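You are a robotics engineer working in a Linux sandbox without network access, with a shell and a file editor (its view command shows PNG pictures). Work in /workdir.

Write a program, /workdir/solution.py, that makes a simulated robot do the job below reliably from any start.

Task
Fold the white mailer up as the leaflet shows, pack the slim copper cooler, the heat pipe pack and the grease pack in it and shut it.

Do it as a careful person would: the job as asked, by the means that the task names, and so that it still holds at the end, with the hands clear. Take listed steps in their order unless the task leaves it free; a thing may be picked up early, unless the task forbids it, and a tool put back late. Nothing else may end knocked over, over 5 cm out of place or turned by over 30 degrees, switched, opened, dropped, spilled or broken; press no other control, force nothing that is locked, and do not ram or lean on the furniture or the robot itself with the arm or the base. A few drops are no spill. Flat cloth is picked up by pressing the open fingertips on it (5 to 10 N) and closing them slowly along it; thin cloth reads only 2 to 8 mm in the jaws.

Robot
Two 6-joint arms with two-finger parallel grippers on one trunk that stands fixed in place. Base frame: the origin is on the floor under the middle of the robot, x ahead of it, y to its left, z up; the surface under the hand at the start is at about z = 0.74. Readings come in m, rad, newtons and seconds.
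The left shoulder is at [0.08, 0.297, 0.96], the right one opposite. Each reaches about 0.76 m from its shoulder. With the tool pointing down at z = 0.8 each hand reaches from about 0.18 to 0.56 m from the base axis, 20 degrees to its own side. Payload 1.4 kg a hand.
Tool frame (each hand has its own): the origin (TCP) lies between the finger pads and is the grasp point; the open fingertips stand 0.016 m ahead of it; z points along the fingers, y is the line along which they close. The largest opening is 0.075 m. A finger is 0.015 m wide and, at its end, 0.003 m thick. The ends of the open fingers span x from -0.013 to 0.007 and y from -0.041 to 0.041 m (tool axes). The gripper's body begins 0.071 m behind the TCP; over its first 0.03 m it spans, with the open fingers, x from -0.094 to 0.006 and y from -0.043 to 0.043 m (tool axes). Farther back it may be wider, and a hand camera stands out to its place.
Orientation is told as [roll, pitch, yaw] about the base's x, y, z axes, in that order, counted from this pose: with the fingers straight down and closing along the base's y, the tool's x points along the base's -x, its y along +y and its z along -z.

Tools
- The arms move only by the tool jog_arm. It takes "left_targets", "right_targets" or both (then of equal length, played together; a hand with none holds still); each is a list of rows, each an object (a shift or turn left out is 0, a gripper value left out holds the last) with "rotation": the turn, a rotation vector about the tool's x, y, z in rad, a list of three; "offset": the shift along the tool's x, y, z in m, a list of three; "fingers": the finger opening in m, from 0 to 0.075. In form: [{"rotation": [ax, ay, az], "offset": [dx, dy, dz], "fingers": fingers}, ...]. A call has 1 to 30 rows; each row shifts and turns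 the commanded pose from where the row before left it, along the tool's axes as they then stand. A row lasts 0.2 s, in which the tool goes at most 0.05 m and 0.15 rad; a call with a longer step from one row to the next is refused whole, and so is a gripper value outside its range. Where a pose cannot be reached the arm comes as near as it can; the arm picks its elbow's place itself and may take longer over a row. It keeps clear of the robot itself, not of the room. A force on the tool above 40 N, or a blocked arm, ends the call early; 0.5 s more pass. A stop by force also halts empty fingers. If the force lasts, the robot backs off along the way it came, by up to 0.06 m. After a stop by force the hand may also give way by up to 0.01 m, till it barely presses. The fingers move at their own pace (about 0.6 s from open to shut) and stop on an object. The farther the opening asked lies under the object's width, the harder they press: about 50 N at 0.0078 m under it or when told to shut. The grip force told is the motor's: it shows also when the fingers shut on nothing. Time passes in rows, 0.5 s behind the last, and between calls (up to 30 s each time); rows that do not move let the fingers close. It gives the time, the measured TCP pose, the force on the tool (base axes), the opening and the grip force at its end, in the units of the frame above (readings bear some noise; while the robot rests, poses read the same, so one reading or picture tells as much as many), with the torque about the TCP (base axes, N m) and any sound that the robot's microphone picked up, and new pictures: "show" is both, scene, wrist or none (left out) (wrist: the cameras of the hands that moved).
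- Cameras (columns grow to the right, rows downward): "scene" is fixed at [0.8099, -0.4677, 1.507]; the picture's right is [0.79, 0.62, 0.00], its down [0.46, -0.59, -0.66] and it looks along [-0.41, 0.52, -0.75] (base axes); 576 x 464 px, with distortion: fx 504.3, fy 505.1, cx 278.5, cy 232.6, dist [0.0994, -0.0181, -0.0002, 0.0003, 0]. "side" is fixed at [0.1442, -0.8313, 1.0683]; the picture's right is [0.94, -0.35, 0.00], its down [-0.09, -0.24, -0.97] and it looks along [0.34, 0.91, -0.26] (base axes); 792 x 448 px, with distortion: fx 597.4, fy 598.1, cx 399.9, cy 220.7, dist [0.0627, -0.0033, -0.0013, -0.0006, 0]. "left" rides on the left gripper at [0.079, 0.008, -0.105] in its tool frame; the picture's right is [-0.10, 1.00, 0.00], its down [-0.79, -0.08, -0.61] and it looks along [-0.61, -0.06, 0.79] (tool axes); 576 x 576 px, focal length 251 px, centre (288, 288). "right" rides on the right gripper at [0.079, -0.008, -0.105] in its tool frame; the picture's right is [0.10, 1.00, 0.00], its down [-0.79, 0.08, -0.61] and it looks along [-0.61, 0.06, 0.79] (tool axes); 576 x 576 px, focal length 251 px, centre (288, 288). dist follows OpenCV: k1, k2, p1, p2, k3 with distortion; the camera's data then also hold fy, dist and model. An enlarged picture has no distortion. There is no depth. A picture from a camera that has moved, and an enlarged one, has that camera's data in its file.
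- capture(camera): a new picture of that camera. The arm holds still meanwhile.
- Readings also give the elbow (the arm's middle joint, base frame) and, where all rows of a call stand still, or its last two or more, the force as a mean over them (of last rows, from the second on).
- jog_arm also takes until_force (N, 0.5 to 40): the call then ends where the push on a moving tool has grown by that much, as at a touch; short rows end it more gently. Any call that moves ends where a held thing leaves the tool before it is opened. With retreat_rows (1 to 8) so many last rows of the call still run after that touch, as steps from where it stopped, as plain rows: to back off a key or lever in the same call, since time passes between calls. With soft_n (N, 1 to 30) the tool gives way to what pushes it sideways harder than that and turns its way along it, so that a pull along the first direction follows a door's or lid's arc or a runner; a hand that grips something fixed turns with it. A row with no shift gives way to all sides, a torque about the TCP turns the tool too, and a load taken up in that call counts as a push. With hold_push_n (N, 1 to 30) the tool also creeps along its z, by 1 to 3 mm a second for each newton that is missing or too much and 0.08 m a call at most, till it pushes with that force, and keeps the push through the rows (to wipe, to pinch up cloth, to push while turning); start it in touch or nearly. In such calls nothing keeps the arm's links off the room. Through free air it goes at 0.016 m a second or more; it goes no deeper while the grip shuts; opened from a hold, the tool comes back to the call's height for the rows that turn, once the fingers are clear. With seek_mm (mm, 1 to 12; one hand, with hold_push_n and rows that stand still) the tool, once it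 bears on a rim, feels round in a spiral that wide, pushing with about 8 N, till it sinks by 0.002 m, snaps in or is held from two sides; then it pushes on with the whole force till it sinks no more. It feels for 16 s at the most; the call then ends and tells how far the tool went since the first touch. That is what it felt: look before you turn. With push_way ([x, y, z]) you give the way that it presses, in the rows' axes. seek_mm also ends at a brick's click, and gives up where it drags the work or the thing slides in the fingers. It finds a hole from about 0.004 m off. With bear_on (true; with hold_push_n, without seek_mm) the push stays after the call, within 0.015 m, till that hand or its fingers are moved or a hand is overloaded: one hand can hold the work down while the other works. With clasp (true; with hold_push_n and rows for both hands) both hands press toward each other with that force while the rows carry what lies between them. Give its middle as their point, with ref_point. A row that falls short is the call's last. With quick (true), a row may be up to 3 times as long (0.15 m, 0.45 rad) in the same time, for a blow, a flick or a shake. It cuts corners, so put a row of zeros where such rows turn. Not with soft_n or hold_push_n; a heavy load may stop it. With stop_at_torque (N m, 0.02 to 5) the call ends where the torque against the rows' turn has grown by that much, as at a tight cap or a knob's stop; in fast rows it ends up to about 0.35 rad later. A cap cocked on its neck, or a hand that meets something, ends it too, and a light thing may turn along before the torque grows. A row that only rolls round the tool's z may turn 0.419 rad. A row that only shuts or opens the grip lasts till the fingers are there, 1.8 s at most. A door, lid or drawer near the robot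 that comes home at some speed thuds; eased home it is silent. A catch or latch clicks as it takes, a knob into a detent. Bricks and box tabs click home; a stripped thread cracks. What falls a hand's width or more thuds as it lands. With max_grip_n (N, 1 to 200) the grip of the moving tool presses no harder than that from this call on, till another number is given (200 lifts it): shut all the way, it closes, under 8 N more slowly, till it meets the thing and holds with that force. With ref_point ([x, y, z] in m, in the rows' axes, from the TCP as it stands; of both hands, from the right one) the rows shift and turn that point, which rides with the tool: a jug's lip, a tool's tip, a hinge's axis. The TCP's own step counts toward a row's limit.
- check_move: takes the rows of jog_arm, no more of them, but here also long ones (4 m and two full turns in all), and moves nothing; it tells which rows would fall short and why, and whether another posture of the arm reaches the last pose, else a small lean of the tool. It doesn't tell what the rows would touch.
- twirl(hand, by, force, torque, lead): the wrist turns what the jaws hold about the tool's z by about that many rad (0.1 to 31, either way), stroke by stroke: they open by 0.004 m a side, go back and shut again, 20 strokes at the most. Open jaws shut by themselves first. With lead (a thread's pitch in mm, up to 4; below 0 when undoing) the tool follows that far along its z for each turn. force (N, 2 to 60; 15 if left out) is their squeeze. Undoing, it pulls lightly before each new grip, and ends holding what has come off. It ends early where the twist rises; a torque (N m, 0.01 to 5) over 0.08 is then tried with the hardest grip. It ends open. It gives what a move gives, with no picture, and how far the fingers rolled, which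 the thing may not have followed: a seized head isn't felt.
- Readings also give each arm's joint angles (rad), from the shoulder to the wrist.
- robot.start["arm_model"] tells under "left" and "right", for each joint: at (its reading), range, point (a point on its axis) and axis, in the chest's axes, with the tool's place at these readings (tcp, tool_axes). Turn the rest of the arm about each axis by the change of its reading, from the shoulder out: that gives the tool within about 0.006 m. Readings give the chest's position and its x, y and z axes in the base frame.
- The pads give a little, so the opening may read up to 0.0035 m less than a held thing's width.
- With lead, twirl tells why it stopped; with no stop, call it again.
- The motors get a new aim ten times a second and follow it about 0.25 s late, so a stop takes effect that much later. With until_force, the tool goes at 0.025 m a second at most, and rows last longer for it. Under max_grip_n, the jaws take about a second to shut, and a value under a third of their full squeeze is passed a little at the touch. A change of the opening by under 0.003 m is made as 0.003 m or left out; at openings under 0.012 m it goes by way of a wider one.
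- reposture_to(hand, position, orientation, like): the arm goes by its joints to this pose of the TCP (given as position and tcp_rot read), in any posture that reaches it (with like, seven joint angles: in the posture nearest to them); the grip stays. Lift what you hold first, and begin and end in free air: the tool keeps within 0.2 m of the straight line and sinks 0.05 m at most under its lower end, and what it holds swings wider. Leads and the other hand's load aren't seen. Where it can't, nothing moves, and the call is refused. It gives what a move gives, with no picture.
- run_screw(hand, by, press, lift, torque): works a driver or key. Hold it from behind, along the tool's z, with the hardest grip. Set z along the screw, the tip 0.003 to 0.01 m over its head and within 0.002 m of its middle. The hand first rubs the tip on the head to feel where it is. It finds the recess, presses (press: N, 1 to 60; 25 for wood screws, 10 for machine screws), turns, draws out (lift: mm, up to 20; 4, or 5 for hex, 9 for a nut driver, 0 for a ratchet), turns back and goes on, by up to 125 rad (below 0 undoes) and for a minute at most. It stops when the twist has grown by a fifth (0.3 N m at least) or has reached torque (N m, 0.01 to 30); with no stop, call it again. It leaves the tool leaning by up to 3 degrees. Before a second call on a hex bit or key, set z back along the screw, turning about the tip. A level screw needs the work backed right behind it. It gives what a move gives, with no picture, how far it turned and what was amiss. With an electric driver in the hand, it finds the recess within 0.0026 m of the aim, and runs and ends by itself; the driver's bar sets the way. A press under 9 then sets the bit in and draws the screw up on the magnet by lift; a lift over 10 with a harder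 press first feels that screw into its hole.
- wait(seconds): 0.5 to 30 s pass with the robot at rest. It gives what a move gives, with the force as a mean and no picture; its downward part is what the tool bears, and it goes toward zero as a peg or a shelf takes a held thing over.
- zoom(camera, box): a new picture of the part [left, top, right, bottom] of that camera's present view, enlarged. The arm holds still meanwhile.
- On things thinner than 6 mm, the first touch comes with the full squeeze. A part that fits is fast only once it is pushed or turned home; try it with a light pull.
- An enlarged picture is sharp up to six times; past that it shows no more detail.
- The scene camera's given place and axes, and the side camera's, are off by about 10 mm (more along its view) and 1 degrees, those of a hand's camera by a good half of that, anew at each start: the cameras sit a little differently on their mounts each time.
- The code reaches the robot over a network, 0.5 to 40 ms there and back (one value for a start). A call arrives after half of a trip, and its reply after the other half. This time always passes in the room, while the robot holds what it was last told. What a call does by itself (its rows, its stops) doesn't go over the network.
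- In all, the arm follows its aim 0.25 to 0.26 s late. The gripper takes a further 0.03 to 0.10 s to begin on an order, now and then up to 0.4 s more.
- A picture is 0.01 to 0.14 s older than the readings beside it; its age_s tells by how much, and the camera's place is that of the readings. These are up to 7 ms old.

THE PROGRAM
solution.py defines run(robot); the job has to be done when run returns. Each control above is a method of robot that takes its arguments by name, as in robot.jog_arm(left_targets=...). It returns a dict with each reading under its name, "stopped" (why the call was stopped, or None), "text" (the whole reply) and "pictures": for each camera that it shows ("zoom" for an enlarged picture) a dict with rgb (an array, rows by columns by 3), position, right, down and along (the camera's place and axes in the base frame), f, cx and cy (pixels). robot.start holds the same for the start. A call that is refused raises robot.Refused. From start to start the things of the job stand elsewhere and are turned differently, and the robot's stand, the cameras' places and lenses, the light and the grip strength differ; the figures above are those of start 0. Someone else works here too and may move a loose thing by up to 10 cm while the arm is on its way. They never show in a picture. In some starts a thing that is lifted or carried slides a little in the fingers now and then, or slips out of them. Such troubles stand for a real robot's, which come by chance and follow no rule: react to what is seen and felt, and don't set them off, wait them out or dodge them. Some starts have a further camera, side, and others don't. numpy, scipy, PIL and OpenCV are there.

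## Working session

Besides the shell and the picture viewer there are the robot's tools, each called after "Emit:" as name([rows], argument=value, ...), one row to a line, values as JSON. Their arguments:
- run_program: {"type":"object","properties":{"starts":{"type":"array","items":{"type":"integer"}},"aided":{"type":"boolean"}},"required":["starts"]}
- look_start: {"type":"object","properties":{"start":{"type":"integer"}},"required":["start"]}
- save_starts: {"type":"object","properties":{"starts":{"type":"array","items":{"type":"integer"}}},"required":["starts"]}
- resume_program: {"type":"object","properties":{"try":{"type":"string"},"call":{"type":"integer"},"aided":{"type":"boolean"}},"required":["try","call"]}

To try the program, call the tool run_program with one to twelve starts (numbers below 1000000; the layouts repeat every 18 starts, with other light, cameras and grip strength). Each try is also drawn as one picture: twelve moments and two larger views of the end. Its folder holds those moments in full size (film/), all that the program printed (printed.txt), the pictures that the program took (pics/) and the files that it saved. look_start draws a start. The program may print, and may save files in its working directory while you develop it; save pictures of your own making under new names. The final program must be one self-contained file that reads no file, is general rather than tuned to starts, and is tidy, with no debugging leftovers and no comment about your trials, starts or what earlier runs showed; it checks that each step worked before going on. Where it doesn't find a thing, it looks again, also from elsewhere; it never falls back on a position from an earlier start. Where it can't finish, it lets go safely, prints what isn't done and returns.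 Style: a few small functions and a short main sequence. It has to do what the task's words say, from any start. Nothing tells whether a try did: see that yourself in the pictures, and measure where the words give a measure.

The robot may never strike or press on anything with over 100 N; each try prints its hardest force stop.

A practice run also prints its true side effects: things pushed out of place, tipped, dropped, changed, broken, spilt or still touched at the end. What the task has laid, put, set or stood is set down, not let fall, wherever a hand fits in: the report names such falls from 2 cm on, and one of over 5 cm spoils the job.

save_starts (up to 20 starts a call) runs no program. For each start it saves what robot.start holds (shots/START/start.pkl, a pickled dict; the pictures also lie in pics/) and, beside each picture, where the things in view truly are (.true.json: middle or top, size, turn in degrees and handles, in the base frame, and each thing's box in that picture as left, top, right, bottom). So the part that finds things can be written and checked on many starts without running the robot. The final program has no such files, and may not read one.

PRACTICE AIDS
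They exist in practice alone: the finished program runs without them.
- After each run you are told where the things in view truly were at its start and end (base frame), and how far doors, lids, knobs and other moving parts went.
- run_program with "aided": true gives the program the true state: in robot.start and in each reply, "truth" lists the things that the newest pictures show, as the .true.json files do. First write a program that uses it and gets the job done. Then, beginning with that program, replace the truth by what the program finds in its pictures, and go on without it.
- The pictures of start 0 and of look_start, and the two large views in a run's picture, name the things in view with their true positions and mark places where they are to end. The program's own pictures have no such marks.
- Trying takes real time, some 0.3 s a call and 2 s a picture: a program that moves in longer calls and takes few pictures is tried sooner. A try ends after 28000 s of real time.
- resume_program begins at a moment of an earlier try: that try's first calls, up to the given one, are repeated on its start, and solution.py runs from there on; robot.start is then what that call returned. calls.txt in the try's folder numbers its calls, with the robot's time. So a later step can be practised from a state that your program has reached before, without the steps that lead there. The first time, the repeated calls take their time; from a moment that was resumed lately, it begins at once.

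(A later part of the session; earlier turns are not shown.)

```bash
            step = slopes.T @ np.linalg.solve(slopes @ slopes.T + 20 * np.eye(6), miss)
            joints = np.clip(joints + step * min(1, .4 / abs(step).max()), *self.limits.T)
        return joints, length(miss)

    def posture(self, tcp, axes):
        """As solve, for the elbow-up posture."""
        way, found = tcp - 200 * axes[:, 2] - self.pivots[0], []
        for roll in (0, 1.5, -1.5):
            found.append(self.solve(tcp, axes, np.array([np.arctan2(-way[0], way[1]), .24, 1.4, 1, 1.57, roll])))
            if found[-1][1] < .5:
                break
        return min(found, key=lambda result: result[1])

    def aims_for(self, path):
        """Aims and grips that lead the joints along the path, ahead by their dead band and their bend under load."""
        aims = []
        for joints, bend, grip in path:
            self.lead = np.clip(self.lead + (joints + bend - self.goal - self.bend) / .003, -1, 1)
            self.goal, self.bend = joints, bend
            aims.append((joints + bend + DEAD_BAND * self.lead, grip))
        return aims

    def correction(self):
        """An aim that takes the joints, stuck by friction, the rest of the way to their goal."""
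        error, ahead = self.goal - self.joints, self.aim - self.joints
        onward = np.where(error * ahead > 0, self.aim + error, self.goal + .85 * DEAD_BAND * np.sign(error))
        return [(np.where(abs(error) < .0015, self.joints + .7 * ahead, onward), self.grip)]

    def stride(self, start, end):
        """The shift and the turn, in the tool's axes, from one aim to another."""
        (tcp, axes), (to, facing) = self.chain(start)[:2], self.chain(end)[:2]
        return axes.T @ (to - tcp), turn_of(axes.T @ facing)

    def row_counts(self, aims):
        strides = [self.stride(start, end) for (start, _), (end, _) in zip([(self.aim, 0)] + aims, aims)]
        return [1 + int(max(length(shift) / 47, length(spin) / .142)) for shift, spin in strides]

    def divided(self, aims, counts):
        return [(start + (end - start) * (i + 1) / count, grip)
                for (start, _), (end, grip), count in zip([(self.aim, 0)] + aims, aims, counts) for i in range(count)]

    def rows(self, aims):
        rows = []
        for (start, before), (end, grip) in zip([(self.aim, self.grip)] + aims, aims):
            shift, spin = self.stride(start, end)
            rows.append({'offset': (shift / 1e3).tolist(), 'rotation': spin.tolist()})
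            if grip != before:
                rows[-1]['fingers'] = float(np.clip(grip, 0, 75)) / 1e3
        return rows


class Hands:
    """Moves the two arms through poses. Poses are given in the frame at self.frame, and by hand: {hand: [poses]}."""

    def __init__(self, robot):
        self.robot = robot
        self.arms = {1: Arm('right', robot.start), -1: Arm('left', robot.start)}
        self.frame = np.zeros(3)
        self.clicks = 0

    def take(self, reply):
        for arm in self.arms.values():
            arm.read(reply)
        self.clicks += str(reply.get('heard')).count('click')
        return reply['stopped']

    def wait(self, seconds):
        self.take(self.robot.wait(seconds=seconds))

    def heading(self):
        return turn(self.frame[2] * UP)

    def here(self, hand, finger=0):
        arm = self.arms[hand]
        tcp, axes = arm.true(arm.joints)
        point = (tcp + axes @ fingertip(finger) - [*self.frame[:2], 0]) @ self.heading()
        return Pose(point, self.heading().T @ axes, arm.grip, finger)

    def target(self, pose):
        axes = self.heading() @ pose.axes
        return posed(pose.point, self.frame) - axes @ fingertip(pose.finger), axes

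    def send(self, aims, **options):
        """Plays lists of aims of equal length; tells whether they ran to their end."""
        counts = np.max([self.arms[hand].row_counts(steps) for hand, steps in aims.items()], 0)
        aims = {self.arms[hand]: self.arms[hand].divided(steps, counts) for hand, steps in aims.items()}
        for first in range(0, counts.sum(), 30):
            batch = {arm: steps[first:first + 30] for arm, steps in aims.items()}
            rows = {f'{arm.name}_targets': arm.rows(steps) for arm, steps in batch.items()}
            verdict = self.robot.check_move(**rows)['text']
            if 'every row' not in verdict:
                for arm in aims:
                    arm.relax()
                raise Trouble(verdict)
            stop = self.take(self.robot.jog_arm(**rows, **options))
            for arm, steps in batch.items():
                arm.aim, arm.grip = steps[-1]
            if stop:
                self.after_stop(stop, aims)
                return False
        return True

    def after_stop(self, stop, moving):
        """A stop leaves both arms aimed where they stand. After a harmless one the resting arm takes up its push."""
        resting = {hand: [(arm.aim, arm.grip)] for hand, arm in self.arms.items() if arm not in moving}
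        for arm in self.arms.values():
            arm.aim = arm.joints
        for arm in moving:
            arm.relax()
            arm.grip = -1
        if 'left the tool' not in stop:
            raise Trouble(stop)
        if resting:
            self.send(resting)

    def play(self, paths, settle, **options):
        count = max(map(len, paths.values())) + 1
        paths = {hand: path + path[-1:] * (count - len(path)) for hand, path in paths.items()}
        arms = {hand: self.arms[hand] for hand in paths}
        while not self.send({hand: arms[hand].aims_for(path) for hand, path in paths.items()}, **options):
            off = sum(length([step.joints - arms[hand].joints for step in path]) for hand, path in paths.items())
            paths = {hand: path[min(off.argmin() + 1, len(path) - 1):] for hand, path in paths.items()}
        for _ in range(settle):
            if any(length(arm.true(arm.joints)[0] - arm.true(arm.goal)[0]) > .8 for arm in arms.values()):
                self.send({hand: arm.correction() for hand, arm in arms.items()})

    def line(self, arm, poses, step):
        joints, (tcp, axes), path = arm.goal, arm.true(arm.goal), []
        for pose in poses:
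            (to, facing), tip = self.target(pose), fingertip(pose.finger)
            start, end, spin = tcp + axes @ tip, to + facing @ tip, turn_of(axes.T @ facing)
            push, arm.push = arm.push, self.heading() @ pose.force
            rows = max(1, length(end - start) / step, length(arm.push - push) / 6, length(spin) / min(.12, step / 150))
            for share in np.linspace(0, 1, 1 + int(np.ceil(rows)))[1:]:
                now = axes @ turn(spin * share)
                joints = arm.solve(start + (end - start) * share - now @ tip, now, joints)[0]
                bend = arm.levers(joints, tip) @ (push + (arm.push - push) * share) / STIFFNESS
                path.append(Waypoint(joints, bend, pose.grip))
            tcp, axes = to, facing
        return path

    def move(self, poses, step=20, settle=0, **options):
        """Takes the fingertips along straight lines, by so many mm a row."""
        self.play({hand: self.line(self.arms[hand], stops, step) for hand, stops in poses.items()}, settle, **options)

    def arc(self, arm, poses):
        start, path, arm.push = arm.goal, [], np.zeros(3)
        for pose in poses:
            end = arm.posture(*self.target(pose))[0]
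            shift, spin = arm.stride(start, end)
            rows = 1 + int(max(length(shift) / 38, length(spin) / .125, abs(end - start).max() / .13))
            path += [Waypoint(joints, np.zeros(6), pose.grip) for joints in np.linspace(start, end, rows + 1)[1:]]
            start = end
        return path

    def swing(self, poses, settle=0):
        """Takes the hands through free air by their joints."""
        self.play({hand: self.arc(self.arms[hand], stops) for hand, stops in poses.items()}, settle)

    def lacking(self, hand, pose, loose):
        """The further force that would bring the fingertip to its point, leaving out the loose direction."""
        arm, keep = self.arms[hand], np.eye(3) - np.outer(loose, loose)
        levers = arm.levers(arm.joints, fingertip(pose.finger)) @ self.heading() @ keep
        give = levers.T @ (levers / STIFFNESS[:, None]) + 1.5 * np.eye(3)
        return np.linalg.solve(give, keep @ (pose.point - self.here(hand, pose.finger).point))

    def track(self, stages, step=10, gain=.9, loose=np.zeros(3)):
        """Moves through stages of poses under load, making up for what the joints give; returns the added forces."""
        extra = {hand: np.zeros(3) for hand in HANDS}
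        for stage in stages:
            self.move({hand: [pose._replace(force=pose.force + extra[hand]) for pose in poses]
                       for hand, poses in stage.items()}, step)
            for hand, poses in stage.items():
                lack = self.lacking(hand, poses[-1], UP if poses[-1].force[2] <= -8 else loose)
                extra[hand] = np.clip(extra[hand] + gain * lack, -8, 8)
        return extra


# ------------------------------------------------------------------------------------------------------------ seeing

CELL = 4
GRID = grid((0, 448), (660, 448), CELL)
SLIP_SPREAD = np.r_[[.7] * 3, [.003] * 3]
OPEN_TIPS = np.array([[5.5, -39, 15.5], [5.5, 39, 15.5]])


def sample(image, pixels):
    values = cv2.remap(image, pixels.astype('f4').reshape(len(pixels), -1, 2), None, cv2.INTER_LINEAR)
    return values.reshape(pixels.shape[:-1] + image.shape[2:])


def cells(points):
    index = np.round((points[..., :2] - GRID[0, 0, :2]) / CELL).astype(int)
    return np.clip(index, 0, np.array(GRID.shape[:2]) - 1)


class View:
    """A picture of a hand's camera. `card` runs from -1 on the green mat to 1 on card; `clear` is 0 on the gripper."""

    def __init__(self, arm, picture):
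        self.arm, self.joints, self.slip = arm, arm.joints, np.zeros(6)
        self.focal, self.centre = picture['f'], np.array([picture['cx'], picture['cy']]) - .5
        self.rgb = cv2.GaussianBlur(picture['rgb'].astype('f4'), (0, 0), .6)
        self.pale, bright = self.rgb.min(2), self.rgb.max(2)
        logs = np.log(cv2.GaussianBlur(self.rgb, (0, 0), .8) + 4)
        hue = logs[..., [0, 2]] - logs[..., 1:2]
        green, lit = -hue.mean(2), bright > 55
        on_mat = lit & (green > .07)
        mat = np.median(hue[on_mat], 0) if on_mat.mean() > .02 else np.array([-.25, -.1])
        level = -mat.mean()
        self.hue = (hue - mat).astype('f4')
        self.card = (np.clip((.012 + .42 * level - green) / (.2 * level), -1, 1) * lit).astype('f4')
        self.clear = cv2.erode((cv2.blur(bright, (5, 5)) > 75).astype('f4'), np.ones((5, 5)))
        self.clear[:235], self.clear[400:] = 1, 0

    def pose(self):
        (tcp, axes), (eye, facing) = self.arm.true(self.joints), self.arm.camera()
        return tcp + axes @ eye + self.slip[:3], axes @ facing @ turn(self.slip[3:])

    def pixels(self, points, pose=None):
        eye, facing = pose or self.pose()
        ways = (points - eye) @ facing
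        return self.centre + self.focal * ways[..., :2] / np.maximum(ways[..., 2:], 1e-3)

    def rays(self, pixels):
        eye, facing = self.pose()
        return eye, np.concatenate([(pixels - self.centre) / self.focal, np.ones_like(pixels[..., :1])], -1) @ facing.T

    def silhouette(self, mailer, reach):
        """The model's edge points that lie against the background: points, panels, pixels and outward normals."""
        axes, origins = mailer.frames()
        faces_up = np.einsum('ni,ni->n', self.pose()[0] - origins, axes[:, :, 2]) > CARD / 2
        points = EDGE_POINT + CARD * UP * faces_up[EDGE_PANEL, None]
        pixels = self.pixels(mailer.folded(points, EDGE_PANEL))
        normals = (self.pixels(mailer.folded(points + EDGE_WAY, EDGE_PANEL)) - pixels)[:, ::-1] * [1, -1]
        normals /= length(normals)[:, None] + 1e-9
        probes = np.array([-reach / 2 - 5, -3, 3, reach / 2 + 5])
        well_behind, behind, ahead, well_ahead = mailer.hit(
            *self.rays(pixels[:, None] + probes[:, None] * normals[:, None])).T
        normals[ahead] *= -1
        free = (behind & ~ahead & ~well_ahead) | (ahead & ~behind & ~well_behind)
        free &= (abs(pixels - self.centre) < self.centre - 5).all(1)
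        return points[free], EDGE_PANEL[free], pixels[free], normals[free]

    def outline(self, mailer, reach):
        """Pairs the silhouette with card-to-mat edges within reach; gives the function for their misses in pixels."""
        points, panels, pixels, normals = self.silhouette(mailer, reach)
        if not len(points):
            return lambda: np.zeros(0)
        steps, each = np.arange(-reach - 3, reach + 3.1, .5), np.arange(len(points))
        lines = pixels[:, None] + steps[:, None] * normals[:, None]
        pale, card = sample(self.pale, lines), sample(self.card, lines)
        drop = pale[:, 4:-8] - pale[:, 8:-4]
        score = drop * (card[:, :-12] > 0) * (card[:, 12:] < 0)
        best = np.clip(score.argmax(1), 1, drop.shape[1] - 2)
        before, peak, after = [drop[each, best + i] for i in (-1, 0, 1)]
        fine = np.clip(.5 * (before - after) / np.minimum(before - 2 * peak + after, -1e-6), -1, 1)
        seen = pixels + (steps[best + 6] + fine / 2)[:, None] * normals
        points, panels, seen, normals = [part[score[each, best] > 12] for part in (points, panels, seen, normals)]
        return lambda: ((self.pixels(mailer.folded(points, panels)) - seen) * normals).sum(1)


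def fingertip_misses(views):
    """Finds the open fingertips, which stay put from picture to picture; gives the function for their misses."""
    view, found = views[0], []
    still = np.percentile([each.rgb.mean(2) for each in views], 90, axis=0).astype('f4')
    for left, top in view.pixels(OPEN_TIPS, view.arm.mount).astype(int) - 40:
        patch = cv2.resize(still[top:top + 90, left:left + 80], None, fx=8, fy=8, interpolation=cv2.INTER_CUBIC)
        dark = patch < (np.median(patch[:320]) + np.percentile(patch, 2)) / 2
        _, blobs, stats, _ = cv2.connectedComponentsWithStats(dark.astype('u1'))
        rows, columns = np.nonzero(blobs == 1 + stats[1:, cv2.CC_STAT_AREA].argmax())
        found.append([left - .5 + (columns[rows < rows.min() + 12].mean() + .5) / 8, top - .5 + rows.min() / 8])
    return lambda: (view.pixels(OPEN_TIPS, view.arm.camera()) - found).ravel()


def descend(terms, unknowns):
    """One robust Gauss-Newton step, changing the unknown arrays in place.

    terms: (function for the misses, their scale, their outlier limit, arrays they depend on);
    unknowns: (array, its expected values, their spread).
    """
    knobs = [(array, i, mean[i], spread[i]) for array, mean, spread in unknowns for i in np.flatnonzero(spread)]
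    curvature = np.eye(len(knobs))
    gradient = np.array([(array[i] - mean) / spread for array, i, mean, spread in knobs])
    for misses, scale, limit, arrays in terms:
        now = misses()
        slopes = np.zeros((len(now), len(knobs)))
        for column, (array, i, _, spread) in enumerate(knobs):
            if any(array is other for other in arrays):
                array[i] += spread * 1e-4
                slopes[:, column] = (misses() - now) * 1e4
                array[i] -= spread * 1e-4
        weighted = slopes.T / (scale * (1 + (now / limit) ** 2)) ** 2
        curvature += weighted @ slopes
        gradient += weighted @ now
    for (array, i, _, spread), step in zip(knobs, np.linalg.solve(curvature, gradient)):
        array[i] -= step * spread


def fit(mailer, views, reaches, folds=False, tips=()):
    """Fits the mailer's place to the views, if asked its folds too, and the errors of the arms in (arm, tip misses).

    Gives, for each view, the number of outline points that were found right where the model has them.
    """
    unknowns = [(mailer.place, mailer.place.copy(), [30, 30, .2]),
                (mailer.folds, mailer.folds.copy(), mailer.doubts * folds)]
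    unknowns += [(arm.error, 0 * ERROR_SPREAD, ERROR_SPREAD) for arm, _ in tips]
    unknowns += [(view.slip, 0 * SLIP_SPREAD, SLIP_SPREAD) for view in views]
    for reach in reaches:
        terms = [(view.outline(mailer, reach), max(1, reach / 3), max(1.5, reach / 2),
                  [mailer.place, mailer.folds, view.arm.error, view.slip]) for view in views]
        for _ in range(2):
            descend(terms + [(misses, .2, 30, [arm.error]) for arm, misses in tips], unknowns)
    return np.array([(abs(term[0]()) < 1.5).sum() for term in terms])


def evidence(view, table, pixels, floor):
    """How card-like the pixels are; off the bare mat, where other pale things stand, only green counts."""
    card = sample(view.card * view.clear, pixels)
    return np.where(table.is_bare(floor), card, np.minimum(card, 0)) if table else card


def search(mailer, views, table, turns):
    """The place on the whole table where the mailer's present shape, turned by one of the angles, fits best."""
    around, pairs, results = grid(mailer.place[:2], (312, 312), CELL), [], []
    for view in views:
        eye = view.pose()[0]
        inside = mailer.hit(eye, around - eye).astype('f4')
        ring = cv2.dilate(inside, np.ones((15, 15))) - inside
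        pairs.append((evidence(view, table, view.pixels(GRID), GRID), inside / inside.sum() - ring / ring.sum()))
    for angle in turns:
        spin = cv2.getRotationMatrix2D((len(around) // 2,) * 2, angle, 1)
        score = sum(cv2.filter2D(seen, -1, cv2.warpAffine(shape, spin, shape.shape), borderType=cv2.BORDER_CONSTANT)
                    for seen, shape in pairs)
        x, y, _ = GRID[np.unravel_index(score.argmax(), score.shape)]
        results.append((score.max(), x, y, wrapped(mailer.place[2] + np.radians(angle))))
    return max(results)[1:]


def locate(mailer, views, table, turns):
    """Fits the mailer's place from several guesses and keeps the one that the views bear out best."""
    guesses = [mailer.place + [x, y, 0] for x, y in ((0, 0), (0, -14), (0, 14))]
    results = []
    for guess in guesses + [search(mailer, views, table, turns)]:
        mailer.place[:] = guess
        results.append((fit(mailer, views, (20, 10, 5)).sum(), *mailer.place))
    mailer.place[:] = max(results)[1:]


def scan(mailer, views, table, ranges):
    """Changes the named folds to those in their ranges whose silhouette fits clearly better; tells whether it did."""
    pixels, rays = grid((287, 200), (285, 198), 5)[..., :2], []
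    for view in views:
        eye, ways = view.rays(pixels)
        floor = eye + ways * eye[2] / np.maximum(-ways[..., 2:], 1e-3)
        rays.append((eye, ways, evidence(view, table, pixels, floor)))

    def score(folds):
        for name, fold in zip(ranges, folds):
            mailer[name] = fold
        return sum(card[mailer.hit(eye, ways)].sum() for eye, ways, card in rays)

    expected = tuple(mailer[name] for name in ranges)
    best = max([expected, *product(*ranges.values())], key=lambda folds: score(folds) + 25 * (folds is expected))
    score(best)
    return best is not expected


def from_above(views, feature, points, depth=0):
    """A feature of the pictures, laid on level points and averaged over the views; near and steep ones count most."""
    total = weights = 0
    for view in views:
        image, pixels, way = feature(view), view.pixels(points), view.pose()[0] - points
        weight = sample(view.clear, pixels) * (300 * way[..., 2] / length(way) ** 2) ** 3
        total += weight * np.minimum(sample(image, pixels), sample(image, view.pixels(points - depth * UP)))
        weights += weight
    return (total / (weights + 1e-7)).astype('f4')


# An item's tint rises from 0 to 1 with its red and blue, as reckoned against those of the mat.
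Item = namedtuple('Item', 'name size label tint')
ITEMS = [Item('slim copper cooler', (80, 50), None, lambda red, blue: (red - blue - .35) / .35),
         Item('heat pipe pack', (120, 36), (96, 29), lambda red, blue: (blue - .22) / .2),
         Item('grease pack', (100, 28), (76, 22), lambda red, blue: (-red - blue - .15) / .2)]
ITEM_HEIGHT = 16


def oblong(size, angle, cell):
    points = abs(grid((0, 0), (70, 70), cell) @ turn(np.radians(angle) * UP))[..., :2]
    return np.clip((np.divide(size, 2) - points) / cell + .5, 0, 1).prod(2).astype('f4')


def item_maps(item, views, points):
    """How much each point looks like the item's inside and like its border, and the sizes that these two end at."""
    def tint(view):
        return np.clip(item.tint(view.hue[..., 0], view.hue[..., 1]), 0, 1)

    if item.label:
        label = from_above(views, lambda view: np.maximum(view.card, 0) * (1 - tint(view)), points)
        return label, from_above(views, tint, points), (item.label, item.size)
    fins = from_above(views, lambda view: np.maximum(tint(view), view.card / 2), points - 2 * UP, ITEM_HEIGHT - 3)
    return fins, 1 - fins, (item.size, np.add(item.size, 16))


def find_item(item, views, centre=(0, 470), half=(600, 250), top=ITEM_HEIGHT):
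    """The score and the place of the oblong whose inside and border best have the item's colours."""
    angles = np.arange(0, 180, 10)
    for cell in (3.5, 1):
        points, results = grid(centre, np.add(half, 70), cell, top), []
        inside, border, sizes = item_maps(item, views, points)
        for angle in angles:
            core, whole = [oblong(size, angle, cell) for size in sizes]
            score = (cv2.matchTemplate(inside, core / core.sum(), cv2.TM_CCORR)
                     * cv2.matchTemplate(border, (whole - core) / (whole - core).sum(), cv2.TM_CCORR))
            row, column = np.add(np.unravel_index(score.argmax(), score.shape), len(core) // 2)
            results.append((score.max(), angle, *points[row, column, :2]))
        score, angle, *centre = max(results)
        half, angles = (7, 7), angle + np.arange(-9, 10, 1.5)
    return score, np.array([*centre, np.radians(angle)])


def item_outline(item, place):
    return posed(np.array(list(product(np.linspace(-.5, .5, 13), (-.5, 0, .5), [0]))) * [*item.size, 0], place)


class Table:
    """The table's near edge, and the room between its other edges and the things that stand on it."""

    def __init__(self, views, mailer, items):
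        card, eye = from_above(views, lambda view: view.card, GRID), 1e5 * UP
        loose = cv2.dilate(mailer.hit(eye, GRID - eye).astype('u1'), np.ones((5, 5)))
        for item, place in items.items():
            cv2.polylines(loose, [cells(item_outline(item, place))[:, ::-1].astype(np.int32)], True, 1, 16)
        strip = (loose == 0) & (abs(GRID[..., 0]) < 330)
        self.edge = GRID[0, np.argmax(((card < -.6) & strip).sum(0) > .65 * strip.sum(0)), 1] - CELL
        blocked = ((card > 0) & (loose == 0) & (GRID[..., 1] > self.edge + 70)).astype('u1')
        blocked = cv2.morphologyEx(blocked, cv2.MORPH_OPEN, np.ones((9, 9)))
        self.free = cv2.distanceTransform(1 - blocked, cv2.DIST_L2, 5) * CELL

    def room(self, points):
        return self.free[tuple(np.moveaxis(cells(points), -1, 0))]

    def is_bare(self, points):
        near = (abs(points[..., :2] - [0, 400]) < [520, 400]).all(-1)
        return near & (self.room(points) > 8) & (points[..., 1] > self.edge + 8)

    def working_place(self):
        """A place within easy reach: the base on the table, the flap off the leaflet, no edge on the table's edge."""
        def cost(y):
            room = self.room(EDGE_POINT + y * Y).min()
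            return abs(y - 364) + 9 * np.maximum([self.edge + 76 - y, 8 - room, 14 - abs(y - 126 - self.edge)], 0).sum()

        return np.array([0., min(range(342, 402, 2), key=cost), 0])


# ----------------------------------------------------------------------------------------------------- looking about

# Looks of the right hand, mirrored for the left: the fingertip's x, y and z, then lean, tilt and roll.
WIDE_LOOKS = [(130, 290, 240, 0, 2, 0), (150, 400, 245, 0, 25, 0), (380, 420, 230, 10, 25, 0),
              (380, 290, 240, 10, 5, 0)]
NEAR_LOOKS = [(240, 350, 100, 0, 0, 0), (220, 400, 130, -15, 15, 0), (100, 450, 110, 5, 40, 0),
              (150, 400, 90, 40, 10, 0), (120, 300, 100, 50, -10, 0), (150, 290, 110, 15, 12, 80),
              (130, 390, 150, 25, 25, 90), (120, 400, 180, 25, 10, -40)]
BLANK_LOOKS = [(125, 320, 200, 0, 5, 0), (200, 350, 150, 25, 10, 85)]
BOX_LOOKS = [(110, 420, 275, 18, 15, 85), (230, 350, 170, 30, 10, 85), (135, 320, 230, 0, 15, 0)]
ALL_ROUND = range(0, 360, 6)
# Balls that enclose the gripper and its camera (tool axes), and the near top corner of the robot's cross beam (y, z).
HULL = np.array([[85, 0, -108], [-75, 35, -80], [-75, -35, -80], [-44, 0, -150], [-44, 0, -220], [-15, 30, -30],
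                 [-15, -30, -30]])
HULL_RADII = np.array([30, 25, 25, 35, 45, 22, 22])
BEAM = np.array([172, 110])


def look_pose(hand, x, y, z, lean, tilt, roll):
    return Pose(np.array([hand * x, y, z]), astride(hand * X, -Y, lean, tilt) @ turn(-hand * np.radians(roll) * UP), 75)


class Job(Hands):
    """The hands, with what is known of the table, the mailer and the items."""

    def __init__(self, robot):
        super().__init__(robot)
        self.mailer, self.items, self.table, self.work_place = Mailer(), {}, None, None

    def in_table_frame(self):
        self.frame = np.zeros(3)

    def in_mailer_frame(self):
        self.frame = self.mailer.place

    def look(self, hands):
        self.wait(.5)
        arms = [self.arms[hand] for hand in hands]
        return [View(arm, self.robot.capture(camera=arm.name)['pictures'][arm.name]) for arm in arms]

    def rise(self, hands=HANDS):
        low = {hand: [raised(self.here(hand), 105)] for hand in hands if self.here(hand).point[2] < 90}
        if low:
            self.move(low, 30)

    def tour(self, looks, hands=HANDS):
        frame, views = self.frame, []
        self.in_table_frame()
        self.rise(hands)
        for look in looks:
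            self.swing({hand: [look_pose(hand, *look)] for hand in hands})
            views += self.look(hands)
        self.frame = frame
        return views

    def withdraw(self):
        """Lets go of the mailer and takes both hands out of it, up and to the sides."""
        self.in_table_frame()
        poses = {hand: gripping(self.here(hand), min(75, self.arms[hand].width + 20)) for hand in HANDS}
        self.move({hand: [pose] * 3 for hand, pose in poses.items()}, max_grip_n=200)
        for hand, pose in poses.items():
            if pose.point[2] < 200:
                self.move({hand: [drawn_back(shifted(pose, 8 * UP), 70)]}, 15)
            self.swing({hand: [look_pose(hand, *WIDE_LOOKS[3])]})
        self.in_mailer_frame()

    def can_take(self, hand, *poses):
        """Whether the arm reaches the poses, clear of the beam, the mailer and what else stands on the table."""
        card = self.mailer.folded(EDGE_POINT, EDGE_PANEL)
        for tcp, axes in map(self.target, poses):
            hull = HULL @ axes.T + tcp
            room = np.min([length(np.maximum(hull[:, 1:] - BEAM, 0)), self.table.room(hull) + hull[:, 2] / 3,
                           length(hull[:, None] - card).min(1)], 0)
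            if (room <= HULL_RADII).any() or self.arms[hand].posture(tcp, axes)[1] >= .5:
                return False
        return True


def survey(job):
    """Finds the flat blank, the items and the table, and from the blank's outline how the arms truly stand."""
    for _ in range(3):
        views = job.tour(WIDE_LOOKS + NEAR_LOOKS)
        wide = views[:2 * len(WIDE_LOOKS)]
        tips = [(arm, fingertip_misses([view for view in views if view.arm is arm])) for arm in job.arms.values()]
        job.mailer.place[:] = search(job.mailer, wide, None, ALL_ROUND)
        fit(job.mailer, wide, (40, 30, 20, 10), tips=tips)
        if np.median(fit(job.mailer, views, (30, 20, 12, 7, 4, 3), tips=tips)) > 70:
            job.items = {item: find_item(item, wide)[1] for item in ITEMS}
            job.table = Table(wide, job.mailer, job.items)
            return
    raise Trouble('the mailer was not found')


def inspect(job, ranges=None, hands=HANDS):
    """Looks where the mailer is and how it is folded; folds that may be far from the expected come with a range."""
    mailer = job.mailer
    for looks in (BOX_LOOKS if mailer['outer', -1] > 60 else BLANK_LOOKS, WIDE_LOOKS):
        views = job.tour(looks, hands)
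        turns = range(-48, 49, 6) if mailer['back'] > 30 else ALL_ROUND
        locate(mailer, views, job.table, turns)
        if ranges and scan(mailer, views, job.table, ranges):
            locate(mailer, views, job.table, turns)
        if fit(mailer, views, (14, 9, 6, 4, 3), folds=True).mean() > 40:
            return
    raise Trouble('the mailer was lost from sight')
E
```

```text
(no output)
```

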